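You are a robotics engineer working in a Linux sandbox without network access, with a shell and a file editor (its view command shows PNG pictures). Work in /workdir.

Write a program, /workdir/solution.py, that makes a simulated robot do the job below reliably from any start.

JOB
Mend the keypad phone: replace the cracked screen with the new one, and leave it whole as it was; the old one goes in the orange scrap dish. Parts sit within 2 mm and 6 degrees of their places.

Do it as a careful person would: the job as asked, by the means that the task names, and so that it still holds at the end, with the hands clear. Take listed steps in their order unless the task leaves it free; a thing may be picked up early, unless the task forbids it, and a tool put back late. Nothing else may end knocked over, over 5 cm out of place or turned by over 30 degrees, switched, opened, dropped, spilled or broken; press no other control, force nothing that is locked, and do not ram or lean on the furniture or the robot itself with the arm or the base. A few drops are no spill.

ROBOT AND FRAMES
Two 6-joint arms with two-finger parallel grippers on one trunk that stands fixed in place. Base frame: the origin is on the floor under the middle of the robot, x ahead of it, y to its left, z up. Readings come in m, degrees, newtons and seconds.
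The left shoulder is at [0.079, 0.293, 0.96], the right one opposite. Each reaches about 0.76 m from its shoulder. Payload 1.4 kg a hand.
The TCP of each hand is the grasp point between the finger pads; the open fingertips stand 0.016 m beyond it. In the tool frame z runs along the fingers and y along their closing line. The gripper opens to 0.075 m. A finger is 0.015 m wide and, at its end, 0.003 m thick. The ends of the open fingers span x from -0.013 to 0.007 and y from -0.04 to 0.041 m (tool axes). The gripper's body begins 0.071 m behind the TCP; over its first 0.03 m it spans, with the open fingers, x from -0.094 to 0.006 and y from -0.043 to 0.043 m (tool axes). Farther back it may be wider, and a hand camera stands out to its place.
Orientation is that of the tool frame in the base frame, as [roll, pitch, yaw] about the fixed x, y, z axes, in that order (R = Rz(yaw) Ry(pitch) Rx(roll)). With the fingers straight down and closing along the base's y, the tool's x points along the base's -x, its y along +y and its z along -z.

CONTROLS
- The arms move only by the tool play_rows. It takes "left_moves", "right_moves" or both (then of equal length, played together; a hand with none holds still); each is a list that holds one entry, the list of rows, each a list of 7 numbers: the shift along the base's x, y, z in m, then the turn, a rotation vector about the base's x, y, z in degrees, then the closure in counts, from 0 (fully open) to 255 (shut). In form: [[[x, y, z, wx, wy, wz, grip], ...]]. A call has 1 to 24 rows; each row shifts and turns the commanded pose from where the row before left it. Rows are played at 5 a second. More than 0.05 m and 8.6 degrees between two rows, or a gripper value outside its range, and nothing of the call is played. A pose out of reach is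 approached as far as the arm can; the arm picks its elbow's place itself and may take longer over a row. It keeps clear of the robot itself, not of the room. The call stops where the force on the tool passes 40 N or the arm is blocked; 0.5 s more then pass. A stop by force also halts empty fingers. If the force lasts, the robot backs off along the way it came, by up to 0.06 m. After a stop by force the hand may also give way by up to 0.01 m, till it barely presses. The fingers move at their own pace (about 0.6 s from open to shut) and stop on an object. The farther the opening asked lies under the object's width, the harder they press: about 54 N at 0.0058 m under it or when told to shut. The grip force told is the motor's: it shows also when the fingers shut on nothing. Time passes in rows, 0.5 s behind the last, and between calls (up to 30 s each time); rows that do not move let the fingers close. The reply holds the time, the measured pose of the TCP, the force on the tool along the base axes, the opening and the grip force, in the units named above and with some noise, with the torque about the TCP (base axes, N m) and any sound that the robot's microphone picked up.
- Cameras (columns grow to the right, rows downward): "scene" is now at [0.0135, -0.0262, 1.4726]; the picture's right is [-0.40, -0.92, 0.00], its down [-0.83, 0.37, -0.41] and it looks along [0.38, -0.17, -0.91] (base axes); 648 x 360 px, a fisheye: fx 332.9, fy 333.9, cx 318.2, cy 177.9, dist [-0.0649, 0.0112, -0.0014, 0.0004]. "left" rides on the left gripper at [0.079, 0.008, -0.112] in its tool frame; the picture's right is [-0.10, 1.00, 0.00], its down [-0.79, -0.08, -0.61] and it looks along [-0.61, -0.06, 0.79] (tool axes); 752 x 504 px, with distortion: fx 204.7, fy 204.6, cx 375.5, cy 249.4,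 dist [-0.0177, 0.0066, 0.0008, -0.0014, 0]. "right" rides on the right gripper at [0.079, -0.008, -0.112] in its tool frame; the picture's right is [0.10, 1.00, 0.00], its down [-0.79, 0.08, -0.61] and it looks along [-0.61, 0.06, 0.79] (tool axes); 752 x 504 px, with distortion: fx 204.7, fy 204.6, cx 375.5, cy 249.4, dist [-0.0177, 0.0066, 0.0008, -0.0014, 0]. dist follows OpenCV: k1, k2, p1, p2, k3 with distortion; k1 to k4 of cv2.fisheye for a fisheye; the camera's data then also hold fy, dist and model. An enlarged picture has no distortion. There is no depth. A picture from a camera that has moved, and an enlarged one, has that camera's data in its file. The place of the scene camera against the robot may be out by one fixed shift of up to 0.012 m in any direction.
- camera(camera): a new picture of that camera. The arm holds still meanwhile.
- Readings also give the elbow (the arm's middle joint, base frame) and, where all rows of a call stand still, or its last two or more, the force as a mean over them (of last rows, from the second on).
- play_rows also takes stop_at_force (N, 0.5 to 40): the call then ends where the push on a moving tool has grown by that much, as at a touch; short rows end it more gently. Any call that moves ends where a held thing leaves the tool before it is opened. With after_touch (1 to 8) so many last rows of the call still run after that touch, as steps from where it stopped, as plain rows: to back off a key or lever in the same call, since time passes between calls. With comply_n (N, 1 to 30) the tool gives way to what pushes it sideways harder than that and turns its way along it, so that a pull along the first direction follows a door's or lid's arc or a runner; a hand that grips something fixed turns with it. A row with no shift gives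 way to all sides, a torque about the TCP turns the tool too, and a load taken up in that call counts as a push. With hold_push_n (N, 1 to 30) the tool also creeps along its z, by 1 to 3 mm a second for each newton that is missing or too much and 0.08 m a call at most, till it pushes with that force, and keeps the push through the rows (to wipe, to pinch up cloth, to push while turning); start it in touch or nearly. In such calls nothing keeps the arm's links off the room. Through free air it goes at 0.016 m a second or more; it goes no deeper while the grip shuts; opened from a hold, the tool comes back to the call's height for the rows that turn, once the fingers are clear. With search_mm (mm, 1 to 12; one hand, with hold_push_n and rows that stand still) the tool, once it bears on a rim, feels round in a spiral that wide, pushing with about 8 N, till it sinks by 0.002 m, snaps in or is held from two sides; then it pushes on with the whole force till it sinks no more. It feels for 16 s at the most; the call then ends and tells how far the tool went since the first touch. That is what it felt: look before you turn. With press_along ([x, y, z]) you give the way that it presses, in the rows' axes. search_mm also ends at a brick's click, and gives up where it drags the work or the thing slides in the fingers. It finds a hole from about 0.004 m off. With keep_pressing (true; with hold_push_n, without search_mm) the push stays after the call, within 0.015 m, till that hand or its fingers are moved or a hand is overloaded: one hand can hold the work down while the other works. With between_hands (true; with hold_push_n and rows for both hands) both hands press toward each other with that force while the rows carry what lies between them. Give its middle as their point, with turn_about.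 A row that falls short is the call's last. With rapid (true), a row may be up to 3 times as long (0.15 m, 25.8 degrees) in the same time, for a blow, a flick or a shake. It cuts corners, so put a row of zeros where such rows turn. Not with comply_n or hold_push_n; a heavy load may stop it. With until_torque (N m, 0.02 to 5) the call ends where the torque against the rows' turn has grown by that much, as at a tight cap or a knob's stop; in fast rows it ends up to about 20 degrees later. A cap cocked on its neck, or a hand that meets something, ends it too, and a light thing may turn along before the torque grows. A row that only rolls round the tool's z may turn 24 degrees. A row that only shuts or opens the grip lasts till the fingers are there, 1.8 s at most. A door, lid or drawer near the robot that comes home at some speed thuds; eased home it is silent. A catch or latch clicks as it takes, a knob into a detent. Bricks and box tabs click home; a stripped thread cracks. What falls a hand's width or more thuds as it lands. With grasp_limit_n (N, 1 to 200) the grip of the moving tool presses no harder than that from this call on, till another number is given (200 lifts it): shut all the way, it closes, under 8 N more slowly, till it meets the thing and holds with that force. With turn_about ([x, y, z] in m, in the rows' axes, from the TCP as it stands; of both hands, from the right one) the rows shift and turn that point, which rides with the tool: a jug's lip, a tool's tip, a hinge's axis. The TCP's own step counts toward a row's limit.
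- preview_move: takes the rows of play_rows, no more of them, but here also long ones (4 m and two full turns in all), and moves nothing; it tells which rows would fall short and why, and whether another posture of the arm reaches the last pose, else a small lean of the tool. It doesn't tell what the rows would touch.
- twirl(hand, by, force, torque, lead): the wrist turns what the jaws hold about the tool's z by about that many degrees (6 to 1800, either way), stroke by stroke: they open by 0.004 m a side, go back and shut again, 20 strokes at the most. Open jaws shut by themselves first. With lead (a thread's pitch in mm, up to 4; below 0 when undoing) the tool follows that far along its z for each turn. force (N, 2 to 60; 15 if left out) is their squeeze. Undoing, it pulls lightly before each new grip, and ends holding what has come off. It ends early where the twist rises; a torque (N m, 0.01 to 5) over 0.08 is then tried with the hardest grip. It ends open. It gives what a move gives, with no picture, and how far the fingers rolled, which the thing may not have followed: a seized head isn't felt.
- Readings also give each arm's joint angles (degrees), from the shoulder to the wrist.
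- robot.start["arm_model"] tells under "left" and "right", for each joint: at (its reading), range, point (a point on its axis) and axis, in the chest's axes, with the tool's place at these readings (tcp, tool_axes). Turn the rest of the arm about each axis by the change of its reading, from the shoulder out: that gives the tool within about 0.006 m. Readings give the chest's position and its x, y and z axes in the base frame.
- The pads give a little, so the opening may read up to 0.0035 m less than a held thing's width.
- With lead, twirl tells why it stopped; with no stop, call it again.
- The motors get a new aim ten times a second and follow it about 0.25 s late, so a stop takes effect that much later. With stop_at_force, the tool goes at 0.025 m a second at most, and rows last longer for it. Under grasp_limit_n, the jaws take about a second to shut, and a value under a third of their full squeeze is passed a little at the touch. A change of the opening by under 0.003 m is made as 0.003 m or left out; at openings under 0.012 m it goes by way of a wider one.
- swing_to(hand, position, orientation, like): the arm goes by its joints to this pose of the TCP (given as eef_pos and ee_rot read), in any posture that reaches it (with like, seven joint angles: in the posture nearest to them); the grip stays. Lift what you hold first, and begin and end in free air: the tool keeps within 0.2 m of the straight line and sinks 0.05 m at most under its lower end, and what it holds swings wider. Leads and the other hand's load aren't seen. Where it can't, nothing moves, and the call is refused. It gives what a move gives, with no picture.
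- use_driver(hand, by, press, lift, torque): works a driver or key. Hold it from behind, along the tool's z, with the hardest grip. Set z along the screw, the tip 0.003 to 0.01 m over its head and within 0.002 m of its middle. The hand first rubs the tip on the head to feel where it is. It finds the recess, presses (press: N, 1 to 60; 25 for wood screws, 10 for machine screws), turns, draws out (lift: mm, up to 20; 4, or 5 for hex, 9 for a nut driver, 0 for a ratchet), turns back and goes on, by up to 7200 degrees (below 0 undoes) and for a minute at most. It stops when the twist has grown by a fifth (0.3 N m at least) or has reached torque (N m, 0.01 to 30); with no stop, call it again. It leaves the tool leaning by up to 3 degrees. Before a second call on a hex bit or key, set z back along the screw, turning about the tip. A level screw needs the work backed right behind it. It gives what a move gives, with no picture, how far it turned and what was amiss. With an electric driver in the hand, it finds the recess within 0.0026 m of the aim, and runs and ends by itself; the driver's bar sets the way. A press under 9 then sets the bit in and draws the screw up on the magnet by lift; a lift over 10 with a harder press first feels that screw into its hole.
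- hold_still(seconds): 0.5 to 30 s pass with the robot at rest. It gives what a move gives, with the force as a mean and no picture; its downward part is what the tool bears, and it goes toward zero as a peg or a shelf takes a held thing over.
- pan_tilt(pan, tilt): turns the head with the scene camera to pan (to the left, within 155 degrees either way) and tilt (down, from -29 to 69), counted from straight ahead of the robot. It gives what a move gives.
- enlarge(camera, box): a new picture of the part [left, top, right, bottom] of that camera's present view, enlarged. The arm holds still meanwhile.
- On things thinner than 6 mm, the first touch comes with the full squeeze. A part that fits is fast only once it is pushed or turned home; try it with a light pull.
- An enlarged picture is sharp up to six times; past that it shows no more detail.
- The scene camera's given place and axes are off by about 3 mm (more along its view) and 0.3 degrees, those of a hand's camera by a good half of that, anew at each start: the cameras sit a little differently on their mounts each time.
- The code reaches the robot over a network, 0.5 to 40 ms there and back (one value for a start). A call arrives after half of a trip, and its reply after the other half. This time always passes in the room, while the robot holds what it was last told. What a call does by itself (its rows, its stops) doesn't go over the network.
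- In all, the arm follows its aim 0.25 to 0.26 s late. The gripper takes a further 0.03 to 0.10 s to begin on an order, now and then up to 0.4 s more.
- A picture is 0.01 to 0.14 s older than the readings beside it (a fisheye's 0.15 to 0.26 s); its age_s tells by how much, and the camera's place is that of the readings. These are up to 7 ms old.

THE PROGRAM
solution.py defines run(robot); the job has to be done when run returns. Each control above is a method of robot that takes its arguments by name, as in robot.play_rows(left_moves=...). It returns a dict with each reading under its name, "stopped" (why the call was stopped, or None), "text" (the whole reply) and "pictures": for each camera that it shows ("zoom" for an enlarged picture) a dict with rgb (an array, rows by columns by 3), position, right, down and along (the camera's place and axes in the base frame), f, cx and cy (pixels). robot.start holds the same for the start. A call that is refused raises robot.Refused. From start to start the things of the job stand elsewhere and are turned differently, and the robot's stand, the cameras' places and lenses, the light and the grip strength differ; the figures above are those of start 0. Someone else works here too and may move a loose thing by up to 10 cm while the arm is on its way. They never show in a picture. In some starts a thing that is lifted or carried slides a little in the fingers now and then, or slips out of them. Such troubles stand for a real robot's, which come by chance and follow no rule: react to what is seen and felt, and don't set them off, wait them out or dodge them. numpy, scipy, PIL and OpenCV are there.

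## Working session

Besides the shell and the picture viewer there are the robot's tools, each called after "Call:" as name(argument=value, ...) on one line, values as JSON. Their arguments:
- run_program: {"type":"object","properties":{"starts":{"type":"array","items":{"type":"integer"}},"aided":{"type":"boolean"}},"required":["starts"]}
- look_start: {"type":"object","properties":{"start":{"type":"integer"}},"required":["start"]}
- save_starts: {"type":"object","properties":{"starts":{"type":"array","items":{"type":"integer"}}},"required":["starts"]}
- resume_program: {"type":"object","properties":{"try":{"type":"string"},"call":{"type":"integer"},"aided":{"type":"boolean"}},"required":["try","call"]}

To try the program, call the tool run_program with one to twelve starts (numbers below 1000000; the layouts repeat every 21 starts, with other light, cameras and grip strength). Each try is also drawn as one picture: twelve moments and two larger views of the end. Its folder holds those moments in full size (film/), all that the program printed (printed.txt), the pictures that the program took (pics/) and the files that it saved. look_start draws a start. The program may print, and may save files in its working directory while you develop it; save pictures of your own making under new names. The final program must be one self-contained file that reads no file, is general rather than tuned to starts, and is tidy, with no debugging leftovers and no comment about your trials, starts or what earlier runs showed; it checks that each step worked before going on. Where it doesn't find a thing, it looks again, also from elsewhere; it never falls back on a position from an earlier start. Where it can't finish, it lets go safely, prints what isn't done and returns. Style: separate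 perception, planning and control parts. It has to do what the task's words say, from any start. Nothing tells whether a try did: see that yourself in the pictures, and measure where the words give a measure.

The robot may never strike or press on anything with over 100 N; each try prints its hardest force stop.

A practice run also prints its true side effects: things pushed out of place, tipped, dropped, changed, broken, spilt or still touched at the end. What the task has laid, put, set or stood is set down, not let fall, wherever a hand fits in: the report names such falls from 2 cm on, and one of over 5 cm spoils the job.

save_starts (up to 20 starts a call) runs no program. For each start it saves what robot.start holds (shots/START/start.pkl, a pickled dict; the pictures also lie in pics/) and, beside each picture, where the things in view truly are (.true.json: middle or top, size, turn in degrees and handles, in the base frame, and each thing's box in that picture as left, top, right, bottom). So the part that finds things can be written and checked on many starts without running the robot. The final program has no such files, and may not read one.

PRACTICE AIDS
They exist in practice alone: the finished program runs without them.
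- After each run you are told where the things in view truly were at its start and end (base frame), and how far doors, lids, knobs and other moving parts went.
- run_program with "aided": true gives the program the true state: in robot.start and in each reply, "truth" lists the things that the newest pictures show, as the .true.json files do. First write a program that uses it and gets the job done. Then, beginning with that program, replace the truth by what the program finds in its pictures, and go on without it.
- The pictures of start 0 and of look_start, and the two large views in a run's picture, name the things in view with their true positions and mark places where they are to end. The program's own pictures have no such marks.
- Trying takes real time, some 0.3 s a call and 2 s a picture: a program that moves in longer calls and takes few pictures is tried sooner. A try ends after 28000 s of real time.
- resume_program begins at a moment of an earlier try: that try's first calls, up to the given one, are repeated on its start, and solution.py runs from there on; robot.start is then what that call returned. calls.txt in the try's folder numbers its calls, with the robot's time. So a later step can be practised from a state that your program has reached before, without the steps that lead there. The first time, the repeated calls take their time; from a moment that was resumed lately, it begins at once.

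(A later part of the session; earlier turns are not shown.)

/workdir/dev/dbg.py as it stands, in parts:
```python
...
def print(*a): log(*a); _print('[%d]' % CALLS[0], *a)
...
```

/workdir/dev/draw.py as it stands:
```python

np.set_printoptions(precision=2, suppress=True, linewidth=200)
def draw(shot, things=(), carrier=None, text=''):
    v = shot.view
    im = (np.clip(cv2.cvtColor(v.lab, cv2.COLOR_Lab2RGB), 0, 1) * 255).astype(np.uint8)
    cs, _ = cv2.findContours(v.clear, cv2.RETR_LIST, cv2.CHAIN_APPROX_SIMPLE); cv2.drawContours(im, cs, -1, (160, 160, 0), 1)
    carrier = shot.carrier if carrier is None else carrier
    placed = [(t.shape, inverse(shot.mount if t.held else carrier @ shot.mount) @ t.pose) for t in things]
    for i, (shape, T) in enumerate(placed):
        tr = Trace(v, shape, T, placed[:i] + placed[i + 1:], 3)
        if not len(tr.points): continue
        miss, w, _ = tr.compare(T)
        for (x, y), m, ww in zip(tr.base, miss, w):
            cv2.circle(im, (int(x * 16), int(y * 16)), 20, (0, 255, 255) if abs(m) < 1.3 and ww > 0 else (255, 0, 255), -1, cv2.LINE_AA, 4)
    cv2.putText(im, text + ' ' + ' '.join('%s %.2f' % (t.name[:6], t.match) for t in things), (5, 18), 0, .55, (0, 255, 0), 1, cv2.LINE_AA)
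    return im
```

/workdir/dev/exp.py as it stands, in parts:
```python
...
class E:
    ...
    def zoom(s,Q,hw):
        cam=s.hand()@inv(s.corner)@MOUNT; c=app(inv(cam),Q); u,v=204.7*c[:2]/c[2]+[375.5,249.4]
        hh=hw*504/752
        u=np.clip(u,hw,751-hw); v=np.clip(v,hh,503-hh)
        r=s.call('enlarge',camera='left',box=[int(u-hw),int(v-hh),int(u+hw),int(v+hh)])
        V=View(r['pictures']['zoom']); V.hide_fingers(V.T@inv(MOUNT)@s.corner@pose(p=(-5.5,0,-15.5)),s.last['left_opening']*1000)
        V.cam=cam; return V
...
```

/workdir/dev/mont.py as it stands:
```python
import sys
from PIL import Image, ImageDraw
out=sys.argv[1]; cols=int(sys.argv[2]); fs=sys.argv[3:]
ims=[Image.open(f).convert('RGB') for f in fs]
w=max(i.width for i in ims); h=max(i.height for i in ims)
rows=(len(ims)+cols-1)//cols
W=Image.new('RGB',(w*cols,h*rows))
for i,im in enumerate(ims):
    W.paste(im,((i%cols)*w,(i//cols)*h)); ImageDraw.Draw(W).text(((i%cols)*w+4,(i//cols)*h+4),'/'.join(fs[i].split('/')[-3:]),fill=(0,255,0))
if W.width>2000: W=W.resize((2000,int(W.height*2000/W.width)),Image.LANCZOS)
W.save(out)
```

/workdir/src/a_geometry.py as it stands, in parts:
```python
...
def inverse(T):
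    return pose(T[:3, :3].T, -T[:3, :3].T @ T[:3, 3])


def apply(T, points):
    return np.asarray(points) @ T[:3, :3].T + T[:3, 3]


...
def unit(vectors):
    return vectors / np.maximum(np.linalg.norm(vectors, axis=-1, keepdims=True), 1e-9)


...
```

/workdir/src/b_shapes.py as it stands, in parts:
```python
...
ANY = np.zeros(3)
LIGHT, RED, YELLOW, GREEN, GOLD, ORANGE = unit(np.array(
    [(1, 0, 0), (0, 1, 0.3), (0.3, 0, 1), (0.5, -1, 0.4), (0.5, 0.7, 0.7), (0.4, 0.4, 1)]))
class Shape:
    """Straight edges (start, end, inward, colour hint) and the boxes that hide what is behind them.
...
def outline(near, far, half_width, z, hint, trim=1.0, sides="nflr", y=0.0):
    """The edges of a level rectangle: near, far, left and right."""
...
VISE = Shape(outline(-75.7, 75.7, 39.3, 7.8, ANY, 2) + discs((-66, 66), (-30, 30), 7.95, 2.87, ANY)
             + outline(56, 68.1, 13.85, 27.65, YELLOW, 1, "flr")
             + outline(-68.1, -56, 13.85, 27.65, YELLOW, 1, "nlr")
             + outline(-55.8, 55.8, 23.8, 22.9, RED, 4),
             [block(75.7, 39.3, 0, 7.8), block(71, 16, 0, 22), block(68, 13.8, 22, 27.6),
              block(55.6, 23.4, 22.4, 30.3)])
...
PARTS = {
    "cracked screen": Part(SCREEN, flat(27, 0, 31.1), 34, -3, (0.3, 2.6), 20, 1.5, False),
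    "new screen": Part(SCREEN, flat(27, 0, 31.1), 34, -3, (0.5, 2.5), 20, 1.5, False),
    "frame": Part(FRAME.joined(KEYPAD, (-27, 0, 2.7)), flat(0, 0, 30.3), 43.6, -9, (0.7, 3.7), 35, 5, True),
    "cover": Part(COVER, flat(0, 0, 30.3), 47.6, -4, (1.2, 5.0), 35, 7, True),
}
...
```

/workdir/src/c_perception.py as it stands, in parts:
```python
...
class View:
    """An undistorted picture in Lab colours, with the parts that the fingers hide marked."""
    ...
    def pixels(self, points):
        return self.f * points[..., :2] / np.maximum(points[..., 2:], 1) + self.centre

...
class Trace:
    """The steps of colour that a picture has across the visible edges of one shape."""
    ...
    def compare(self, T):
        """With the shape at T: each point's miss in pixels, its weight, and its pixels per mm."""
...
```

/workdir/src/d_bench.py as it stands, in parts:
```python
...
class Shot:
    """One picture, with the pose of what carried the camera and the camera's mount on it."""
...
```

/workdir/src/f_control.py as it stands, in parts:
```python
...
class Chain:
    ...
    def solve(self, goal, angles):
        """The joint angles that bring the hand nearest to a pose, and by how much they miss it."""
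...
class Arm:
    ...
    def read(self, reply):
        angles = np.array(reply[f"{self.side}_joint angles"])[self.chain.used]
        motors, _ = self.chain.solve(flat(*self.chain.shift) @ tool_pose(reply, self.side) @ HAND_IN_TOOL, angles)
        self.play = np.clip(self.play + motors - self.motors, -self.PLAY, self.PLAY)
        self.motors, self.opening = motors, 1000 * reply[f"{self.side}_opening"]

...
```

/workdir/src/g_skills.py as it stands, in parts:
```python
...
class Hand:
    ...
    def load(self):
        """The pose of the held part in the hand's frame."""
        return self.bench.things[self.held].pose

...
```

```bash
cd /workdir; for d in $(ls -d runs/* | tail -4); do echo $d; grep -v "==\|touch" $d/log.txt | cut -c1-190 | sed 's/  */ /g' | head -70; done
```

```text
runs/034_start0
[27] grip cover 47.0 0.84 [ 0.81 -0.08 -0.05 0.03 0.34 0.09] [-0.67 0.54 -2.3 0.07 0.53 0.18]
[36] grip cover 47.0 2.38 [-2. 1.2 -3.15 0.12 0.16 0.03] [-1.26 0.66 -0.74 0.16 0.26 0.04]
[37] learnt cover [ 0.09 -0.14 2.17 0.15 0.2 -0.2 ] 0.89
[60] grip frame 42.6 2.3 [-0.31 0.45 -0.11 0.09 0.44 0.19] [-0.31 0.04 0.03 -0.05 0.43 0.25]
[61] learnt frame [ 0.01 -0.22 -0.16 0.1 -0.16 0.01] 0.74
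[89] grip cracked screen 33.1 1.16 [-0.08 -0.67 -0.24 0.12 0.17 -0.33] [-0.22 -1.71 -0.3 -0.22 0.18 -0.32]
[114] grip new screen 33.1 1.8 [-0.75 0.49 0.38 0.13 1.91 -0.11] [-0.58 0.23 0.2 0.03 1.9 0.02]
[141] sink new screen [ 1.48 0.06 2.58 -0.1 -1. 0.06] [ 2.86 -3.02 27.13] 0.69
[143] sink new screen [ 1.93 -0.51 2.43 -0.24 -1.19 -0. ] [ 2.91 -3.1 27.01] 0.68
[151] sink new screen [ 1.72 -0.78 2.69 -0.35 -0.47 -0.06] [ 2.99 -3.2 26.92] 0.68
[153] sink new screen [ 1.84 -0.9 1.53 -0.26 -3.88 0.15] [ 3.33 -2.67 23.44] 0.67
[159] sink new screen [ 0.72 -0.24 2.86 -0.26 -0.78 0.03] [ 3.42 -2.68 22.95] 0.68
[161] sink new screen [ 1.5 -0.49 2.73 -0.26 -0.73 -0.04] [ 3.45 -2.74 22.93] 0.7
[167] sink new screen [ 1.31 -0.45 2.97 0.01 -0.49 -0.04] [ 3.5 -2.74 22.69] 0.68
[169] sink new screen [ 1.52 -0.56 2.8 -0.04 -0.8 -0.05] [ 3.53 -2.71 22.43] 0.7
[175] sink new screen [ 1.09 -0.06 3.23 0.19 -0.09 0.01] [ 3.47 -2.62 22.36] 0.64
[177] sink new screen [ 0.99 -0.93 3.11 0.09 -1.7 0.43] [ 3.12 -1.42 20.59] 0.69
[192] sink new screen [ 0.64 -1.23 3.71 0.11 -0.82 -0.21] [ 2.79 -0.67 20.09] 0.74
[194] sink new screen [ 6.6 -2.01 1.63 -0.38 -0.33 -0.76] [ 5.87 -2.6 20.78] 0.62
[196] Trouble: the new screen does not go in.
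[203] sink new screen [ 0.19 -0.46 1.38 -0.33 -0.11 0.08] [ 5.89 -2.6 20.69] 0.63
[205] home [-0.73 -0.04 1.4 -0.27 0.03 0.06]
[210] seated new screen 0.92 0.96 [-0.32 0.24 -0.03 -0.21 0.48 -0.03]
[220] grip frame 42.6 3.05 [ 0.48 0.12 0.54 0.04 -0.08 -0.23] [ 0.74 0.11 0.86 0.03 -0.07 -0.16]
[232] sink frame [ 0.1 -0.15 1.2 0.04 -0.54 -0.06] [ 6.99 -4.06 24.22] 0.78
[234] sink frame [ 0.45 -0.32 1.22 0.09 -0.72 -0.09] [ 6.95 -4.06 24.25] 0.79
[248] sink frame [ 0.44 -0.26 1.09 -0.1 0.06 -0.07] [ 6.96 -4.06 24.25] 0.78
[250] press 4 [ 0.06 -0.05 1.03 -0.15 -0.06 -0.1 ] [ 0.37 -0.27 1. -0.08 0.12 -0.08] [ 6.94 -3.99 24.24] 
[252] press 8 [-0.34 0.52 0.17 -0.05 -0.14 -0.03] [-0.76 -0.37 1. 0.05 -0.35 -0.12] [ 6.94 -4.02 24.27] 
[254] press 11 [-0.62 0.66 -0.57 -0.02 -0.04 -0.03] [-0.75 -0.36 0.84 -0.05 -0.42 -0.07] [ 6.92 -3.99 24.26] 
[256] press 14 [-1.22 1.1 -1.7 0.17 0.38 0.07] [-1.12 -0.1 0.02 0.09 0.02 -0.05] [ 6.94 -4. 24.33] snap
[258] home [ 0.1 -0.01 -0.01 -0.04 0.01 -0.02]
[263] seated frame 0.85 0.85 [ 0.23 -0.2 -0.56 0.24 -0.36 -0.02]
[277] grip cover 47.0 3.07 [-0.51 -1.17 -0.15 0.11 0.68 -0.1 ] [-0.64 -1.27 -0.07 0.18 0.65 -0.17]
[294] sink cover [ 0.14 -0.22 0.72 0.37 -0.72 0.04] [ 2.93 -4. 23.51] 0.86
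[296] press 4 [-1.42 -0.8 -2.34 -0.03 0.06 -0.02] [-1.5 0.24 -1.27 -0.44 -0.13 0.26] [ 2.98 -4. 23.5 ] 
[298] press 8 [-1.51 -0.62 -2.65 0.09 0.14 -0.06] [-0.32 0.11 -1.44 -0.28 0.71 0.02] [ 2.98 -3.99 23.5 ] 
[300] press 11 [-1.44 -0.68 -2.87 0.15 0.26 -0.07] [-1.02 0.04 -1.43 -0.34 -0.08 0.09] [ 2.97 -3.97 23.49] 
[302] press 14 [-1.71 -0.55 -3.27 0.12 0.25 -0.07] [-0.93 -0. -1.54 -0.3 -0.14 0.05] [ 2.97 -3.97 23.5 ] 
[304] press 17 [-2.56 0.34 -4.7 0.14 0.08 -0.05] [-1.49 0.17 -2.34 -0.44 -0.27 0.04] [ 2.94 -3.74 23.59] snap
[306] home [-0.57 0.22 -2.31 -0.54 0.75 0. ]
[311] seated cover 0.86 0.96 [-0.3 0.14 -0.1 -0.49 0.73 -0.14]
[313] Trouble: out of reach.
[315] Trouble: out of reach.
[315] The phone is mended.
[315] cpu 25.12
runs/034_start1
[29] grip cover 46.8 3.12 [-0.62 0.38 -0.08 0.09 0.45 0.21] [ 0.29 -0.24 0. -0.07 0.23 0.21]
[30] learnt cover [-0.25 -0.07 -0.1 -0.13 0.28 -0.06] 0.89
[54] grip frame 42.8 0.83 [-0.18 0.29 -1.54 -0.01 0.5 -0.08] [-0.01 0.2 -1.45 -0.04 0.46 -0.07]
[55] learnt frame [ 0.57 0.4 -2.86 -0.87 2.61 0.23] 0.97
[60] Trouble: the mat is not where it was expected.
[83] grip cracked screen 33.2 1.49 [ 0.15 -0.03 0.06 -0.03 -0.35 -0.41] [ 0.07 -0.26 0.04 -0.02 -0.15 -0.45]
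[109] grip new screen 33.2 2.44 [ 0.95 -0.51 1.03 -0.17 0.2 0.02] [ 0.92 -0.44 0.93 -0.16 0.2 -0.04]
[120] sink new screen [ 0.16 -0.1 0.07 0.03 -0. -0.06] [ 1.67 -2.28 7.82] 0.97
[122] home [ 0.22 -0.14 0.56 0.02 0.09 -0.07]
[127] seated new screen 0.97 0.96 [-0.46 0.06 -0.4 -0.13 1.03 0.01]
[139] grip frame 42.8 3.12 [-0.31 -0.06 0.18 0.06 0.15 0.08] [-0.07 -0.17 0.89 0.06 0.15 0.13]
[152] sink frame [-0.68 -0.4 3.22 0.69 -1.14 -0.1 ] [ 9.16 -3.23 3.54] 0.93
[154] sink frame [-0.49 -1.04 3.43 0.31 -0.5 -0.09] [ 9.18 -3.13 3.22] 0.92
[172] sink frame [-0.3 -0.52 2.44 0.55 0.68 -0.04] [ 9.12 -3.03 3.31] 0.95
[174] sink frame [-0.53 -0.51 3.19 0.51 -0.11 -0.06] [ 9.13 -3.02 3.26] 0.96
[182] sink frame [-0.41 -0.3 1.52 -0.32 0.8 -0.01] [ 9.13 -3.02 3.31] 0.94
[184] sink frame [-0.71 -0.92 3.34 0.48 -0.92 -0.03] [ 9.13 -3.01 3.29] 0.95
[194] sink frame [-0.96 -0.23 3.43 -0.43 -0.96 -0.09] [ 9.11 -2.96 3.33] 0.97
[196] sink frame [-0.56 -0.56 3.31 -0.22 -0.76 -0.13] [ 9.12 -2.92 3.3 ] 0.95
[213] sink frame [-0.69 -0.37 3.33 -0.05 -0.83 0.01] [ 9.18 -2.94 2.94] 0.94
[215] sink frame [-0.66 -0.44 3.33 -0.04 -0.77 0.01] [ 9.15 -2.92 2.95] 0.94
[227] sink frame [-0.7 -0.26 4.09 -0.46 -0.25 0.01] [ 9.15 -2.91 2.94] 0.96
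[229] sink frame [-0.71 -0.41 3.31 -0.35 -0.89 0. ] [ 9.15 -2.91 2.89] 0.96
[231] Trouble: the frame does not go in.
[243] sink frame [-0.23 -0.05 2.01 0.25 0.91 0.03] [ 9.18 -2.95 2.83] 0.95
[245] sink frame [-0.57 -0.21 3.3 0.32 -0.37 0.01] [ 9.15 -2.87 2.85] 0.95
[259] sink frame [-0.57 -0.42 2.93 -0.46 -1.58 -0.17] [ 9.21 -2.99 2.79] 0.97
[261] sink frame [-0.49 -0.18 2.86 -0.67 -1.63 -0.15] [ 9.22 -3. 2.77] 0.95
[275] sink frame [-0.62 -0.27 3.1 0.13 -1.18 0.03] [ 9.18 -2.87 2.71] 0.93
[277] sink frame [-0.54 -0.34 3.2 -0.35 -0.89 -0.03] [ 9.19 -2.89 2.65] 0.93
[293] sink frame [-0.44 0.25 4.2 0.35 0.41 0.09] [ 9.21 -2.9 2.58] 0.9
[295] sink frame [-0.17 -0.17 3.79 0.02 0.14 0.12] [ 9.28 -3.01 2.25] 0.92
[301] sink frame [-0.3 -0.16 3.41 0.01 -0.5 0.13] [ 9.32 -2.91 1.66] 0.92
[303] sink frame [-0.25 -0.16 3.31 -0.04 -0.7 0.13] [ 9.32 -2.88 1.54] 0.93
[319] sink frame [-0.13 -0.18 3.34 -0. -0.38 0.08] [ 9.36 -2.92 1.33] 0.93
[321] sink frame [-0.71 -0.22 2.99 -0.1 -1.55 0.03] [ 9.35 -2.79 1.32] 0.95
[323] Trouble: the frame does not go in.
[338] Not done: press the frame back on; press the cover back on.
[338] cpu 24.54
runs/034_start2
[29] grip cover 46.9 0.89 [-1.31 2.01 -1.87 0.21 -0.19 0.34] [-1.26 0.8 -2.19 -0.12 -0.19 0.24]
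[35] grip cover 46.7 2.89 [ 0.19 -1.09 0.11 0.03 0.26 0.11] [-0.01 -0.18 -0.24 0.29 0.31 0.17]
[36] learnt cover [-0.27 -0.08 -0.07 -0.13 0.33 -0.11] 0.9
[59] grip frame 42.8 2.38 [-0.45 0.67 0.07 0.2 0.64 -0.19] [-0.4 0.34 0.07 0.16 0.7 -0.2 ]
[60] learnt frame [ 0.07 -0.06 -0.65 -0.42 0.17 -0.02] 0.94
[83] grip cracked screen 33.1 2.0 [ 1.13 -0.44 0.34 -0.09 -0.12 0.33] [ 1.29 -0.28 0.56 0.07 -0.14 0.01]
[108] grip new screen 33.1 2.37 [-0.72 0.26 -0.12 0.03 0.56 0.32] [ 0.3 -0.32 0.85 -0.05 0.46 0.38]
[136] sink new screen [ 0.05 0.48 0.59 0.87 -0.1 0.09] [ 2.04 -2.85 17.66] 0.76
[138] home [-0.06 0.56 0.87 0.94 -0.08 0.12]
[143] seated new screen 0.93 0.96 [ 0.02 0.12 0.07 -0.19 -0.23 -0.07]
[154] grip frame 42.8 1.49 [-0.83 0.7 -0.41 0.19 0.78 0.04] [-0.89 0.61 -0.81 0.12 0.67 0.04]
[165] sink frame [ 0.03 -0.11 0.71 0.18 -0.2 0.05] [ 9.22 -3.53 10.99] 0.75
[167] press 4 [ 0.11 -0.53 0.29 0.03 -0.24 -0.09] [ 0.07 -0.18 0.65 0.03 -0.19 -0.12] [ 9.23 -3.52 10.97] 
[169] press 8 [-0.4 -0.35 -0.69 0.01 -0.16 -0.13] [ 0.09 -0.24 0.53 -0.06 -0.22 -0.15] [ 9.21 -3.5 10.99] 
[171] press 11 [-0.88 -0. -1.54 0.13 0.08 -0.13] [ 0.1 -0.23 0.5 0.14 -0.06 -0.07] [ 9.23 -3.49 10.98] 
[173] press 14 [-1.11 -0.53 -2.02 0.14 0.25 -0.19] [ 0.14 -0.32 0.41 -0.11 -0.06 -0.23] [ 9.21 -3.46 10.94] 
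[175] press 17 [-1.51 -0.19 -3.99 0.03 0.31 -0.28] [ 0.28 -0.11 -0.49 -0.28 -0.22 -0.29] [ 9.21 -3.39 10.88] snap
[177] home [ 0.35 -0.08 -0.53 -0.3 -0.29 -0.28]
[182] seated frame 0.92 0.86 [ 0.3 -0.17 -1.25 -0.63 -0.05 -0.27]
[193] grip cover 46.9 3.74 [ 0.49 -0.52 0.47 -0.39 0.18 -0.05] [ 0.17 -0.9 0.64 -0.41 0.11 -0.08]
[202] sink cover [ 0.41 -0.1 1.22 -0.16 0.37 -0.11] [ 1.47 -4.6 29.89] 0.87
[204] sink cover [ 0.47 -0.32 1.15 -0.21 0.13 -0.11] [ 1.49 -4.56 29.86] 0.89
[212] sink cover [0.14 0.15 1.24 0.1 0.18 0.22] [ 1.49 -4.55 29.87] 0.93
[214] sink cover [ 0.44 -0.14 1.12 0.19 0.1 -0.08] [ 1.48 -4.59 29.86] 0.9
[220] sink cover [ 0.44 -0.22 1.11 0.17 0.02 -0.18] [ 1.47 -4.61 29.86] 0.9
[222] sink cover [ 0.41 -0.23 1.14 0.11 0.02 0.05] [ 1.46 -4.58 29.85] 0.93
[243] sink cover [0.53 0.14 4.7 0.15 0.35 0.02] [ 1.45 -4.51 29.9 ] 0.88
[245] sink cover [ 0.39 -0.39 1.14 0.25 0.47 -0.04] [ 1.5 -4.61 29.86] 0.88
[255] sink cover [-0.19 -0.04 1.64 0.28 0.47 -0.14] [ 1.45 -4.54 29.86] 0.86
[257] sink cover [ 0.37 -0.12 1.27 0.47 0.33 -0.03] [ 1.47 -4.51 29.85] 0.88
[263] sink cover [ 0.43 -0.31 1.12 0.19 0.08 0.04] [ 1.54 -4.63 29.83] 0.92
[265] sink cover [ 0.34 -0.34 1.15 0.13 0.14 0.21] [ 1.51 -4.58 29.82] 0.93
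[267] Trouble: the cover does not go in.
[292] sink cover [ 0.34 -0.37 1.16 -0.16 -0.11 -0.12] [ 1.5 -4.6 29.84] 0.93
[294] sink cover [ 0.37 -0.34 1.14 -0.18 -0.16 -0. ] [ 1.49 -4.58 29.86] 0.94
[304] sink cover [ 0.29 -0.35 1.21 0.17 0.17 -0.05] [ 1.46 -4.59 29.88] 0.89
[306] sink cover [ 0.41 -0.35 1.13 0.24 0.1 -0.04] [ 1.52 -4.61 29.84] 0.92
[314] sink cover [ 0.32 -0.22 1.34 0.39 0.23 0.07] [ 1.43 -4.52 29.87] 0.88
[316] sink cover [ 0.39 -0.24 1.19 0.35 0.07 0.07] [ 1.46 -4.54 29.86] 0.9
[322] sink cover [ 0.36 -0.08 1.26 0.51 0.49 0. ] [ 1.48 -4.54 29.84] 0.89
[324] sink cover [ 0.44 -0.22 1.17 0.29 0.36 0.18] [ 1.46 -4.56 29.82] 0.89
[333] sink cover [0.38 0.06 4.74 0.35 0.42 0.17] [ 1.41 -4.46 29.9 ] 0.88
[335] sink cover [ 0.45 -0.21 1.16 0.39 0.46 0.07] [ 1.5 -4.57 29.85] 0.88
[341] sink cover [0.37 0.08 1.23 0.43 0.38 0.09] [ 1.44 -4.53 29.88] 0.89
[343] sink cover [ 0.41 -0.21 1.19 0.42 0.37 0.08] [ 1.45 -4.53 29.87] 0.89
[345] Trouble: the cover does not go in.
[358] Not done: press the cover back on.
[358] cpu 25.14
runs/034_start3
[26] grip cover 46.9 2.31 [ 0.21 0.11 0.73 -0.1 -0.1 -0.11] [-0.48 0.16 -0.8 -0.1 0.07 -0.12]
[27] learnt cover [-0.08 -0.09 -1.13 -0.33 1.32 -0.08] 0.98
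[54] grip frame 42.6 3.79 [ 2.84 -1.07 1.2 -0.28 0.61 0.02] [ 2.71 -0.99 1.51 -0.3 0.51 -0.02]
[60] grip frame 42.6 1.79 [ 1.51 -1.45 0.71 -0.36 0.62 -0.22] [ 0.7 -1.09 -0.51 -0.34 0.64 -0.33]
[61] learnt frame [-0.07 -0.16 -0.83 -0.38 -0.09 -0.06] 0.99
[86] grip cracked screen 33.0 1.23 [ 0.7 -0.23 0.52 -0.09 -0.48 0.33] [ 0.13 -0.45 -0.21 -0.16 -0.19 0.04]
[108] grip new screen 33.0 1.83 [-0.87 0.07 -0.11 -0.04 0.47 0.25] [-0.17 -0.12 0.31 0.04 0.38 0.32]
[120] sink new screen [ 0.35 -0.1 1.29 0.25 -0.38 0.02] [ 2.67 -2.21 13.73] 0.96
[122] sink new screen [-0.31 0.06 0.32 0.26 -0.25 -0. ] [ 2.72 -2.22 13.78] 0.96
[124] home [-0.43 0.12 0.51 0.28 -0.21 0.01]
[129] seated new screen 0.95 0.96 [-0.48 0.07 -0.09 -0.18 0.24 0.05]
[139] grip frame 42.6 3.09 [-0.97 -0.28 -0.01 -0.04 0.49 0.22] [-0.29 -0.24 0.83 -0.04 0.39 0.22]
[157] sink frame [-0.04 -0.04 1.28 0.12 0.72 0.11] [ 9.48 -2.5 7.61] 0.97
[159] sink frame [ 0.35 -0.2 1.24 0.27 0.73 0.08] [ 9.49 -2.52 7.54] 0.97
[165] sink frame [ 0.49 -0.05 1.14 0.04 0.13 0.02] [ 9.51 -2.61 7.55] 0.92
[167] sink frame [ 0.48 -0.04 1.1 -0.01 0.26 0.02] [ 9.5 -2.59 7.55] 0.91
[175] sink frame [ 0.39 -0.05 1.25 -0.06 0.41 0.02] [ 9.46 -2.52 7.6 ] 0.93
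[177] sink frame [ 0.42 -0.11 1.16 0.15 0.28 0.02] [ 9.5 -2.58 7.55] 0.91
[183] sink frame [ 0.34 -0.11 1.09 0.07 0.26 0.03] [ 9.5 -2.58 7.52] 0.93
[185] press 4 [-0.17 0.07 0.22 0.01 0.08 0.03] [ 0.35 -0.1 1.04 0.02 0.04 0.05] [ 9.51 -2.58 7.54] 
[187] press 8 [-0.57 0.01 -0.3 0.01 0.18 0.05] [ 0.21 -0.07 1.14 0.05 -0.17 0.05] [ 9.44 -2.46 7.61] 
[189] press 11 [-0.76 0.24 -0.41 -0.06 -0.21 0.04] [ 0.23 -0.08 0.85 -0.09 -0.27 0.06] [ 9.45 -2.47 7.6 ] 
[191] press 14 [-1.29 0.56 -1.57 0.06 -0.03 0.07] [-0.13 -0.01 0.31 0.16 -0.42 0.03] [ 9.43 -2.47 8.01] snap
[193] home [ 0.07 0.02 -0.04 0.19 0.1 0.05]
[198] seated frame 0.8 0.98 [-0.03 -0.36 -1.02 0.21 -0.15 -0.08]
[212] grip cover 47.1 1.53 [-1.11 0.76 -1.07 0.21 -0.18 -0.13] [-1.52 0.15 -1.56 0.08 -0.1 -0.09]
[227] sink cover [-0.79 0. 4.09 -0.28 -2.31 -0.05] [ 5.02 -2.19 8.2 ] 0.88
[229] sink cover [-0.17 0.21 1.59 0.2 -0.28 -0.05] [ 5.01 -2.19 8.2 ] 0.87
[240] sink cover [0.19 0.24 1.14 0.27 2.73 0.06] [ 5.01 -2.17 8.17] 0.87
[242] sink cover [-0.23 0.03 1.99 -0.55 -1.46 0.1 ] [ 5. -2.17 8.21] 0.87
[248] sink cover [ 0.12 -0.18 1.62 0.11 0.09 -0.13] [ 5. -2.14 8.17] 0.88
[250] sink cover [ 0.2 -0.18 1.56 0.15 -0. -0.11] [ 5.02 -2.19 8.13] 0.88
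[256] sink cover [-0.45 -0.02 1.93 0.14 0.12 -0.02] [ 5.01 -2.18 8.16] 0.87
[258] sink cover [ 0.01 -0.18 1.68 0.11 0.32 -0.01] [ 5.01 -2.17 8.12] 0.89
[279] sink cover [-1.6 -0.51 4.95 -0.3 -2.23 -0.28] [ 5.02 -2.21 8.08] 0.86
[281] sink cover [-0.24 -0.08 1.53 0.03 0. -0.05] [ 5.01 -2.17 8.07] 0.86
[296] sink cover [ 2.01 -0.77 4.62 0.48 2.31 0. ] [ 5.01 -2.2 8.02] 0.86
[298] sink cover [ 0.72 0.15 -0.76 -0.45 0.87 0.16] [ 5.02 -2.17 8.06] 0.87
[300] Trouble: the cover does not go in.
[310] sink cover [-0.22 -0.03 1.58 -0.2 -0.05 0.05] [ 5.01 -2.17 8.05] 0.87
[312] sink cover [ 0.21 -0.17 1.58 -0.19 -0.1 0.05] [ 5.01 -2.18 8.03] 0.88
[321] sink cover [ 1.55 -0.07 3.89 -0.12 4.11 0.03] [ 5.09 -2.16 7.79] 0.9
[323] sink cover [-0.38 0.13 1.69 0.15 0.16 -0.01] [ 5.05 -2.21 7.7 ] 0.87
[332] sink cover [ 0.84 0.08 -0.65 -0.38 1.18 0.23] [ 5.07 -2.19 7.67] 0.88
[334] sink cover [ 0.74 -0. -0.72 0.13 0.84 -0.27] [ 5.08 -2.19 7.68] 0.88
[355] sink cover [-1.92 -0.25 5.27 0.49 -2.24 -0.08] [ 5.06 -2.23 7.7 ] 0.86
[357] sink cover [-1.96 -0.27 6.62 -0.15 -0.53 -0.2 ] [ 5.1 -2.24 7.59] 0.86
[381] sink cover [-1.18 0.05 4.35 -0.03 -2.76 0.1 ] [ 5.06 -2.23 7.64] 0.87
[383] sink cover [ 0.18 0.29 1.66 -0.19 -0.18 0.21] [ 5.07 -2.21 7.59] 0.89
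[389] sink cover [ 0.07 -0.11 1.79 -0.21 -0. 0.1 ] [ 5.07 -2.19 7.57] 0.89
[391] sink cover [ 0.17 -0.05 1.78 -0.15 -0.01 0.11] [ 5.06 -2.2 7.57] 0.89
[393] Trouble: the cover does not go in.
[407] Trouble: out of reach.
[409] Trouble: out of reach.
[409] Not done: press the cover back on.
[409] cpu 27.11
```

```bash
cd /workdir; python3 dev/mont.py /tmp/m.png 3 runs/034_start1/v{055,152}.jpg runs/034_start0/v{037,294}.jpg runs/034_start3/v{298,312}.jpg
```

```text
(no output)
```

View /tmp/m.png

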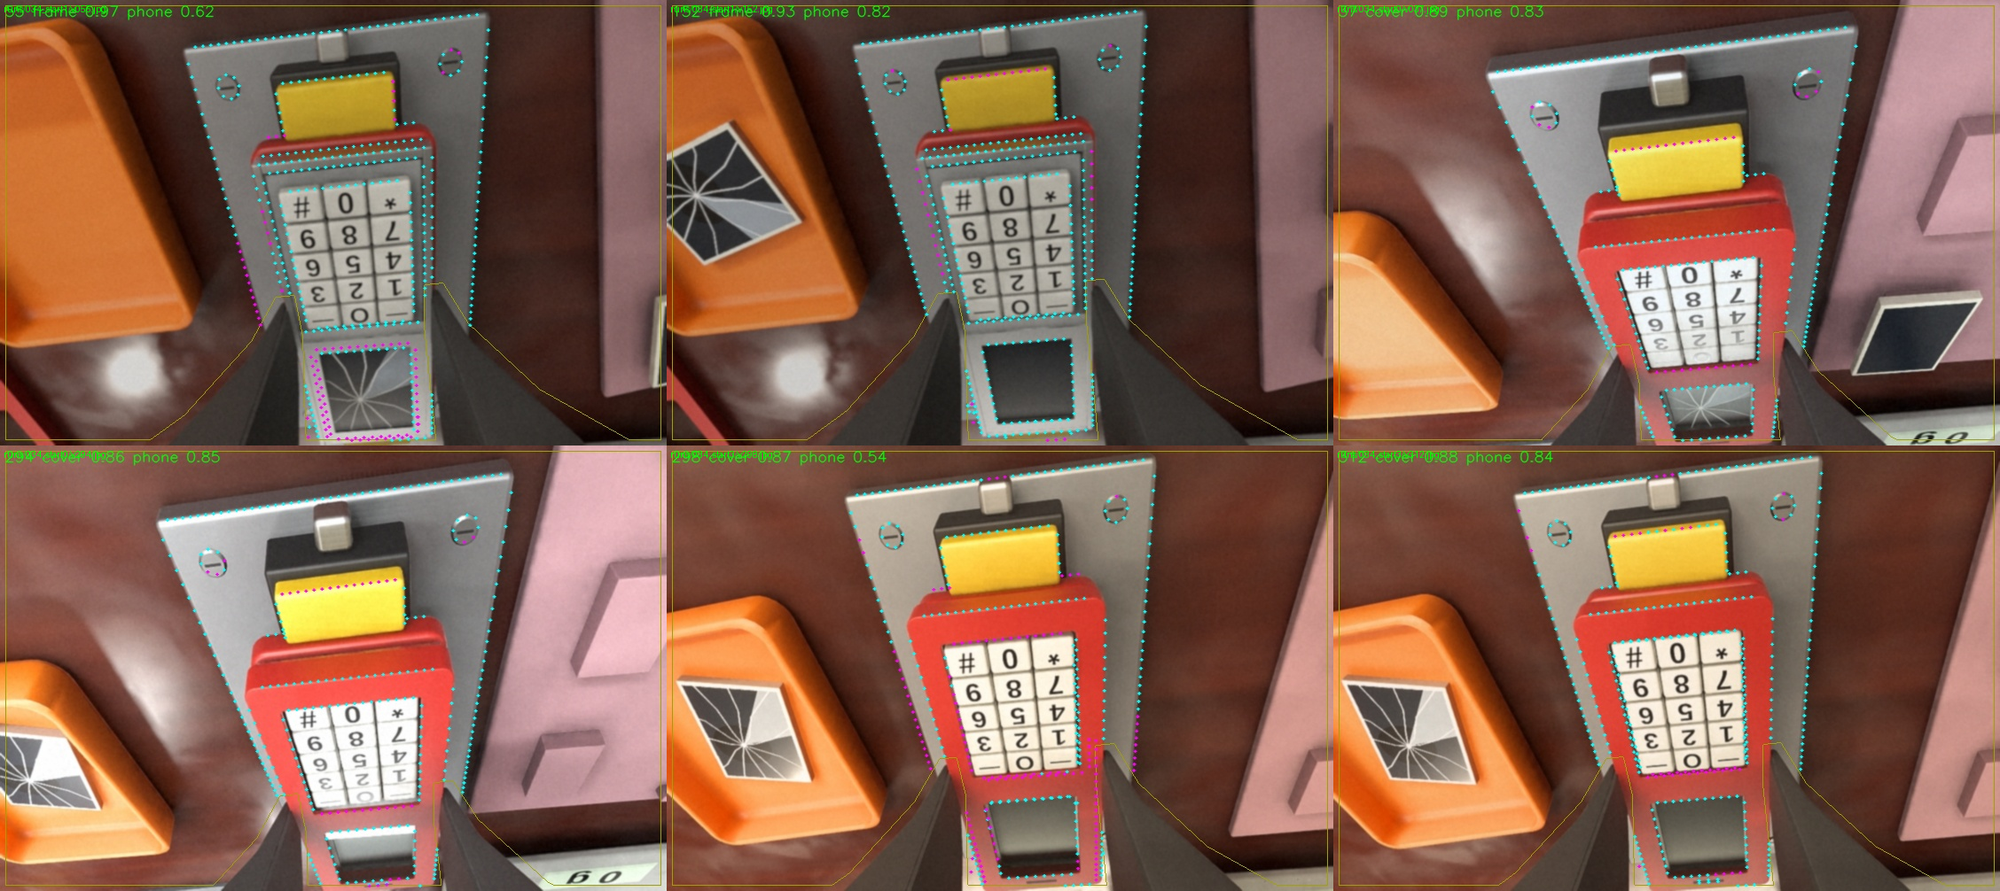

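```bash
cd /workdir; cat > dev/off.py <<'E'
import pickle,glob,time,sys,json
for f in sorted(glob.glob('/workdir/src/*.py')): exec(compile(open(f).read(),f,'exec'))
exec(open('/workdir/dev/draw.py').read())
from PIL import Image
log=lambda *a:None
def shots(run):
    M=pickle.load(open(f'/workdir/runs/{run}/meta.pkl','rb')); fs=sorted(glob.glob(f'/workdir/runs/{run}/pics/*zoom.png'),key=lambda f:int(f.split('/')[-1].split('_')[0]))
    for m,f in zip(M,fs): m['file']=f; m['run']=run
    return M
def mk(m):
    v=View(dict(rgb=np.array(Image.open(m['file']).convert('RGB')),f=m['f'],cx=m['centre'][0],cy=m['centre'][1]))
    v.clear=np.unpackbits(m['clear'])[:v.clear.size].reshape(v.clear.shape)
    return Shot(v,np.eye(4))
def steps(run):
    return [(int(l.split(']')[0][1:]),l.split('== ')[1].rsplit(' ',1)[0]) for l in open(f'/workdir/runs/{run}/log.txt') if '==' in l]
def montage(ims,cols,out='/tmp/m.png',W=2000):
    h=max(i.shape[0] for i in ims); w=max(i.shape[1] for i in ims); rows=-(-len(ims)//cols)
    M=np.zeros((h*rows,w*cols,3),np.uint8)
    for k,i in enumerate(ims): M[k//cols*h:k//cols*h+i.shape[0],k%cols*w:k%cols*w+i.shape[1]]=i
    if M.shape[1]>W: M=cv2.resize(M,None,fx=W/M.shape[1],fy=W/M.shape[1],interpolation=cv2.INTER_AREA)
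    cv2.imwrite(out,M[:,:,::-1])
E
cat > /tmp/a.py <<'E'
exec(open('/workdir/dev/off.py').read())
ims=[]
for run,call in (('034_start0',210),('034_start1',120),('034_start2',136),('034_start3',129)):
    M=shots(run)
    m=[m for m in M if 'phone' in m['fits'] and m['call']>=call-1][0]
    print(run,m['call'],len(M),{k:round(v[1],2) for k,v in m['fits'].items()}, inverse(m['fits']['phone'][0])[:3,3])
for run,call in (('034_start0',232),('034_start1',152),('034_start2',165),('034_start3',157)):
    m=[m for m in shots(run) if m['call']==call][0]
    T=m['fits']['phone'][0]; sh=mk(m); print(inverse(T)[:3,3])
    c=sh.view.pixels(apply(T,(-62,0,22))).astype(int)
    im=np.array(Image.open(m['file']).convert('RGB'))
    y0=max(c[1]-110,0)
    ims.append(cv2.resize(im[y0:y0+200,c[0]-160:c[0]+160],None,fx=3,fy=3,interpolation=cv2.INTER_CUBIC))
montage(ims,2)
E
python3 /tmp/a.py
```

```text
034_start0 210 99 {'phone': 0.92, 'new screen': 0.96} [-95.24   6.66 150.73]
034_start1 120 104 {'new screen': 0.97, 'phone': 0.95} [-65.     7.06 149.81]
034_start2 136 108 {'new screen': 0.76, 'phone': 0.97} [-86.6    5.48 133.34]
034_start3 129 124 {'phone': 0.95, 'new screen': 0.96} [-77.62   6.86 163.49]
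[-130.38    5.81  117.94]
[-87.29   9.32 158.54]
[-107.99    8.71  143.74]
[-100.36    8.5   151.18]
```

View /tmp/m.png

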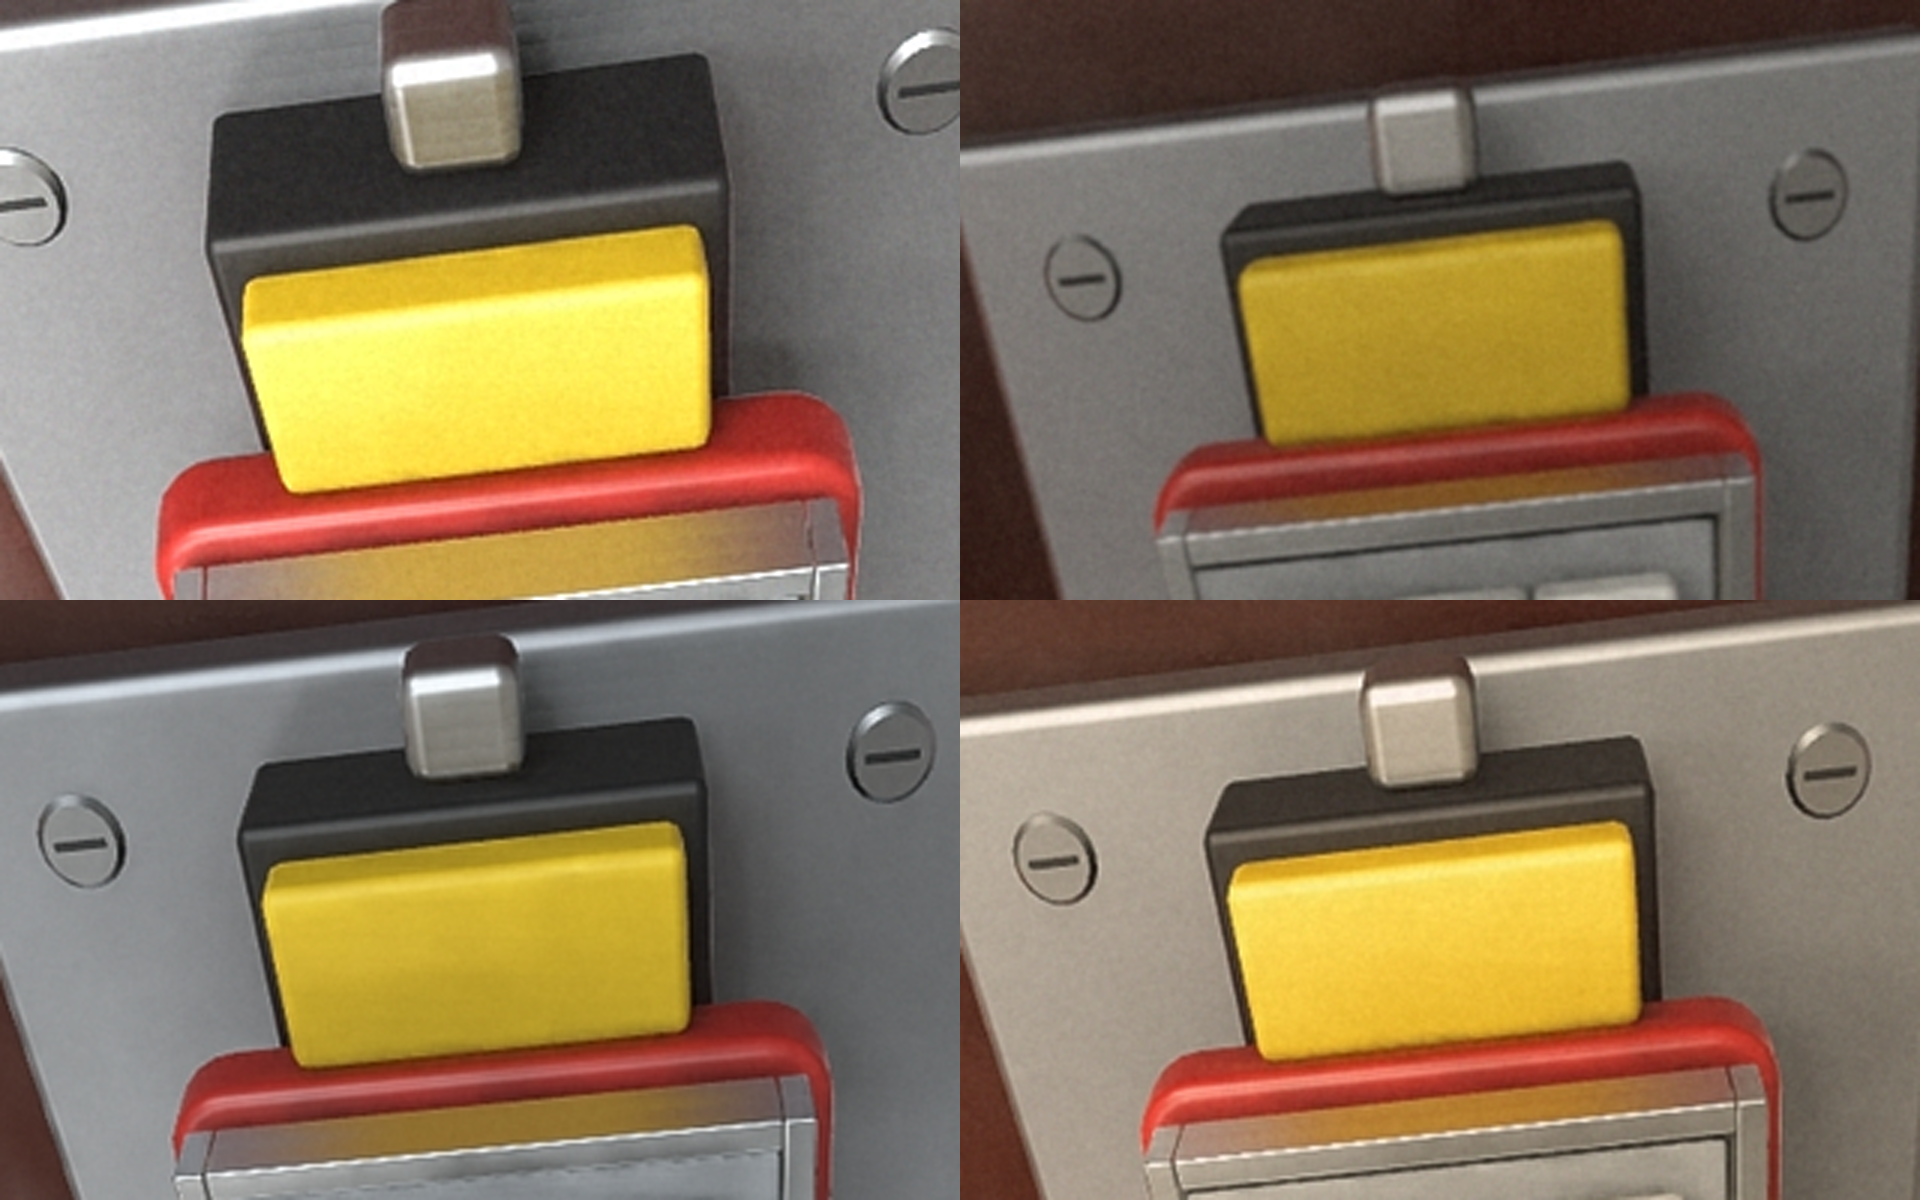

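```bash
cd /workdir; cat > dev/ba2.py <<'E'
exec(open('/workdir/dev/off.py').read())
RUNS=sys.argv[1:]
def seated_at(run,call,held):
    st=[t for c,t in steps(run) if c<call][-1]
    S={'check':['cracked screen','frame','cover'],'take off the cover':['cracked screen','frame','cover'],'take off the frame':['cracked screen','frame'],
       'put the cracked':['cracked screen'],'put in':[],'press the frame':['new screen'],'press the cover':['new screen','frame']}
    for k,v in S.items():
        if st.startswith(k): return [n for n in v if n not in held]
def dataset(runs,every=1):
    out=[]
    for run in runs:
        for m in shots(run)[::every]:
            if 'phone' not in m['fits'] or m['call']<7: continue
            held=[k for k,v in m['fits'].items() if v[2]]
            m['held']=held; m['seated']=seated_at(run,m['call'],held)
            m['extra']=[k for k in m['fits'] if k not in held and k!='phone' and k not in m['seated']]
            out.append(m)
    return out
E
cat > /tmp/a.py <<'E'
exec(open('/workdir/dev/ba2.py').read())
D=dataset(['034_start%d'%i for i in range(4)])
import collections
print(collections.Counter((tuple(m['seated']),tuple(m['held']),tuple(m['extra'])) for m in D))
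# candidate edges: name -> edges
def L(a,b,inw,h): return np.r_[a,b,inw,h]
C={
 'plate n top':outline(-75.7,75.7,39.3,7.8,ANY,2,'n'), 'plate l':outline(-75.7,75.7,39.3,7.8,ANY,2,'l'),'plate r':outline(-75.7,75.7,39.3,7.8,ANY,2,'r'),'plate f':outline(-75.7,75.7,39.3,7.8,ANY,2,'f'),
 'dark n foot':[L((-71,6,8),(-71,15,8),(1,0,0),-LIGHT),L((-71,-6,8),(-71,-15,8),(1,0,0),-LIGHT)],
 'dark l':outline(-71,-55,15.8,21.8,-LIGHT,1,'l'),'dark r':outline(-71,-55,15.8,21.8,-LIGHT,1,'r'),
 'yel n foot':outline(-68,-56,13.85,22,YELLOW,1,'n'),'yel f':outline(-68.1,-56.2,13.85,27.8,unit(np.array([.6,-.7,.4])),1,'f'),
 'yel l':outline(-68.1,-56,13.85,27.65,YELLOW,1,'l'),'yel r':outline(-68.1,-56,13.85,27.65,YELLOW,1,'r'),
 'red n':outline(-55.8,55.8,23.8,22.9,RED,4,'n'),'red l':outline(-55.8,55.8,23.8,22.9,RED,4,'l'),'red r':outline(-55.8,55.8,23.8,22.9,RED,4,'r'),
 'slot n':[L((-66.3,y-1.7,8.4),(-66.3,y+1.7,8.4),(1,0,0),-LIGHT) for y in (-30,30)],'slot f':[L((-65.7,y-1.7,8.4),(-65.7,y+1.7,8.4),(-1,0,0),-LIGHT) for y in (-30,30)],
 'far yel f':outline(56,68.1,13.85,27.65,YELLOW,1,'f'),'far yel l':outline(56,68.1,13.85,27.65,YELLOW,1,'l'),'far yel r':outline(56,68.1,13.85,27.65,YELLOW,1,'r'),
}
R=collections.defaultdict(list)
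for m in D:
    if m['held'] and m['held'][0] in('frame','cover') or m['extra'] and m['extra'][0] in ('frame','cover'): continue
    if m['fits']['phone'][1]<0.8: continue
    sh=mk(m); T=m['fits']['phone'][0]
    oth=[(PARTS[k].shape,m['fits'][k][0]) for k in m['held']+m['extra']]+[(PARTS[k].shape,T@PARTS[k].seat) for k in m['seated']]
    for k,e in C.items():
        tr=Trace(sh.view,Shape(e,VISE.solids),T,oth,5)
        if len(tr.points)<2: continue
        miss,w,sl=tr.compare(T)
        if (w>0).mean()<.7: continue
        sl=(sl@T[:3,:3])[w>0].mean(0); n=np.linalg.norm(sl)
        R[k].append((np.median(miss[w>0])/n,*(sl/n),n))
for k,r in R.items():
    r=np.array(r); A=r[:,1:4]; d=np.zeros(3)
    for it in range(10):
        e=r[:,0]-A@d; w=1/(1+(e/.15)**2)
        d=np.linalg.solve((A.T*w)@A+.3*np.eye(3),(A.T*w)@r[:,0])
    print(f'{k:12s} n={len(r):3d} med {np.median(r[:,0]):5.2f} mad {1.48*np.median(abs(r[:,0]-np.median(r[:,0]))):.2f} shift',d,f'res mad {1.48*np.median(abs(e)):.2f} p90 {np.percentile(abs(e),90):.2f} dir',A.mean(0))
E
python3 /tmp/a.py
```

```text
Counter({(('new screen', 'frame'), ('cover',), ()): 117, (('new screen',), ('frame',), ()): 104, ((), ('new screen',), ()): 48, (('cracked screen', 'frame', 'cover'), (), ()): 14, (('cracked screen', 'frame'), (), ()): 9, (('cracked screen',), (), ()): 8, (('cracked screen', 'frame'), ('cover',), ()): 4, (('cracked screen',), ('frame',), ()): 4, ((), (), ('new screen',)): 4, (('new screen',), (), ('frame',)): 3, (('new screen', 'frame'), (), ('cover',)): 1})
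plate n top  n= 32 med  0.04 mad 0.03 shift [ 0.06 -0.   -0.05] res mad 0.04 p90 0.25 dir [ 0.97 -0.    0.18]
plate l      n= 81 med -0.02 mad 0.02 shift [ 0.    0.09 -0.19] res mad 0.04 p90 0.17 dir [-0.   -0.97 -0.24]
plate r      n= 81 med -0.02 mad 0.04 shift [-0.   -0.14 -0.27] res mad 0.05 p90 0.13 dir [-0.    0.94 -0.34]
plate f      n= 56 med  0.18 mad 0.24 shift [-0.28  0.    0.04] res mad 0.15 p90 0.95 dir [-0.59  0.   -0.8 ]
dark n foot  n= 10 med  1.12 mad 0.17 shift [0.7  0.   0.11] res mad 0.61 p90 0.53 dir [ 0.98 -0.    0.17]
dark l       n= 34 med  0.06 mad 0.09 shift [ 0.   -0.06 -0.02] res mad 0.08 p90 0.10 dir [-0.   -1.   -0.06]
dark r       n= 34 med -0.09 mad 0.04 shift [-0.   -0.09 -0.01] res mad 0.05 p90 0.13 dir [ 0.    0.98 -0.18]
yel n foot   n= 34 med  0.24 mad 0.23 shift [0.08 0.   0.75] res mad 0.12 p90 0.25 dir [0.95 0.   0.26]
yel f        n= 34 med  0.09 mad 0.10 shift [-0.21 -0.    0.27] res mad 0.04 p90 0.10 dir [-0.92 -0.   -0.35]
yel l        n= 34 med -0.08 mad 0.06 shift [0.   0.08 0.02] res mad 0.06 p90 0.09 dir [ 0.   -1.   -0.05]
yel r        n= 34 med -0.16 mad 0.08 shift [-0.   -0.17 -0.08] res mad 0.08 p90 0.13 dir [-0.    0.98 -0.17]
red n        n= 34 med  0.10 mad 0.10 shift [-0.03  0.    0.31] res mad 0.07 p90 0.11 dir [ 0.92 -0.    0.34]
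slot n       n= 32 med  0.19 mad 0.23 shift [ 0.02 -0.    0.62] res mad 0.11 p90 0.23 dir [0.96 0.   0.24]
slot f       n= 33 med -0.24 mad 0.22 shift [ 0.1  -0.    0.56] res mad 0.12 p90 0.28 dir [-0.95 -0.   -0.25]
far yel f    n= 29 med  0.02 mad 0.05 shift [-0.18  0.    0.11] res mad 0.03 p90 0.30 dir [-0.6   0.   -0.79]
red l        n=  3 med -0.46 mad 0.01 shift [0.   0.41 0.04] res mad 0.08 p90 0.06 dir [-0.   -1.   -0.09]
far yel l    n= 10 med  0.10 mad 0.08 shift [-0.   -0.09 -0.02] res mad 0.08 p90 0.11 dir [-0.   -1.   -0.06]
far yel r    n= 10 med -0.14 mad 0.10 shift [-0.   -0.15  0.02] res mad 0.09 p90 0.09 dir [ 0.    0.98 -0.18]
```

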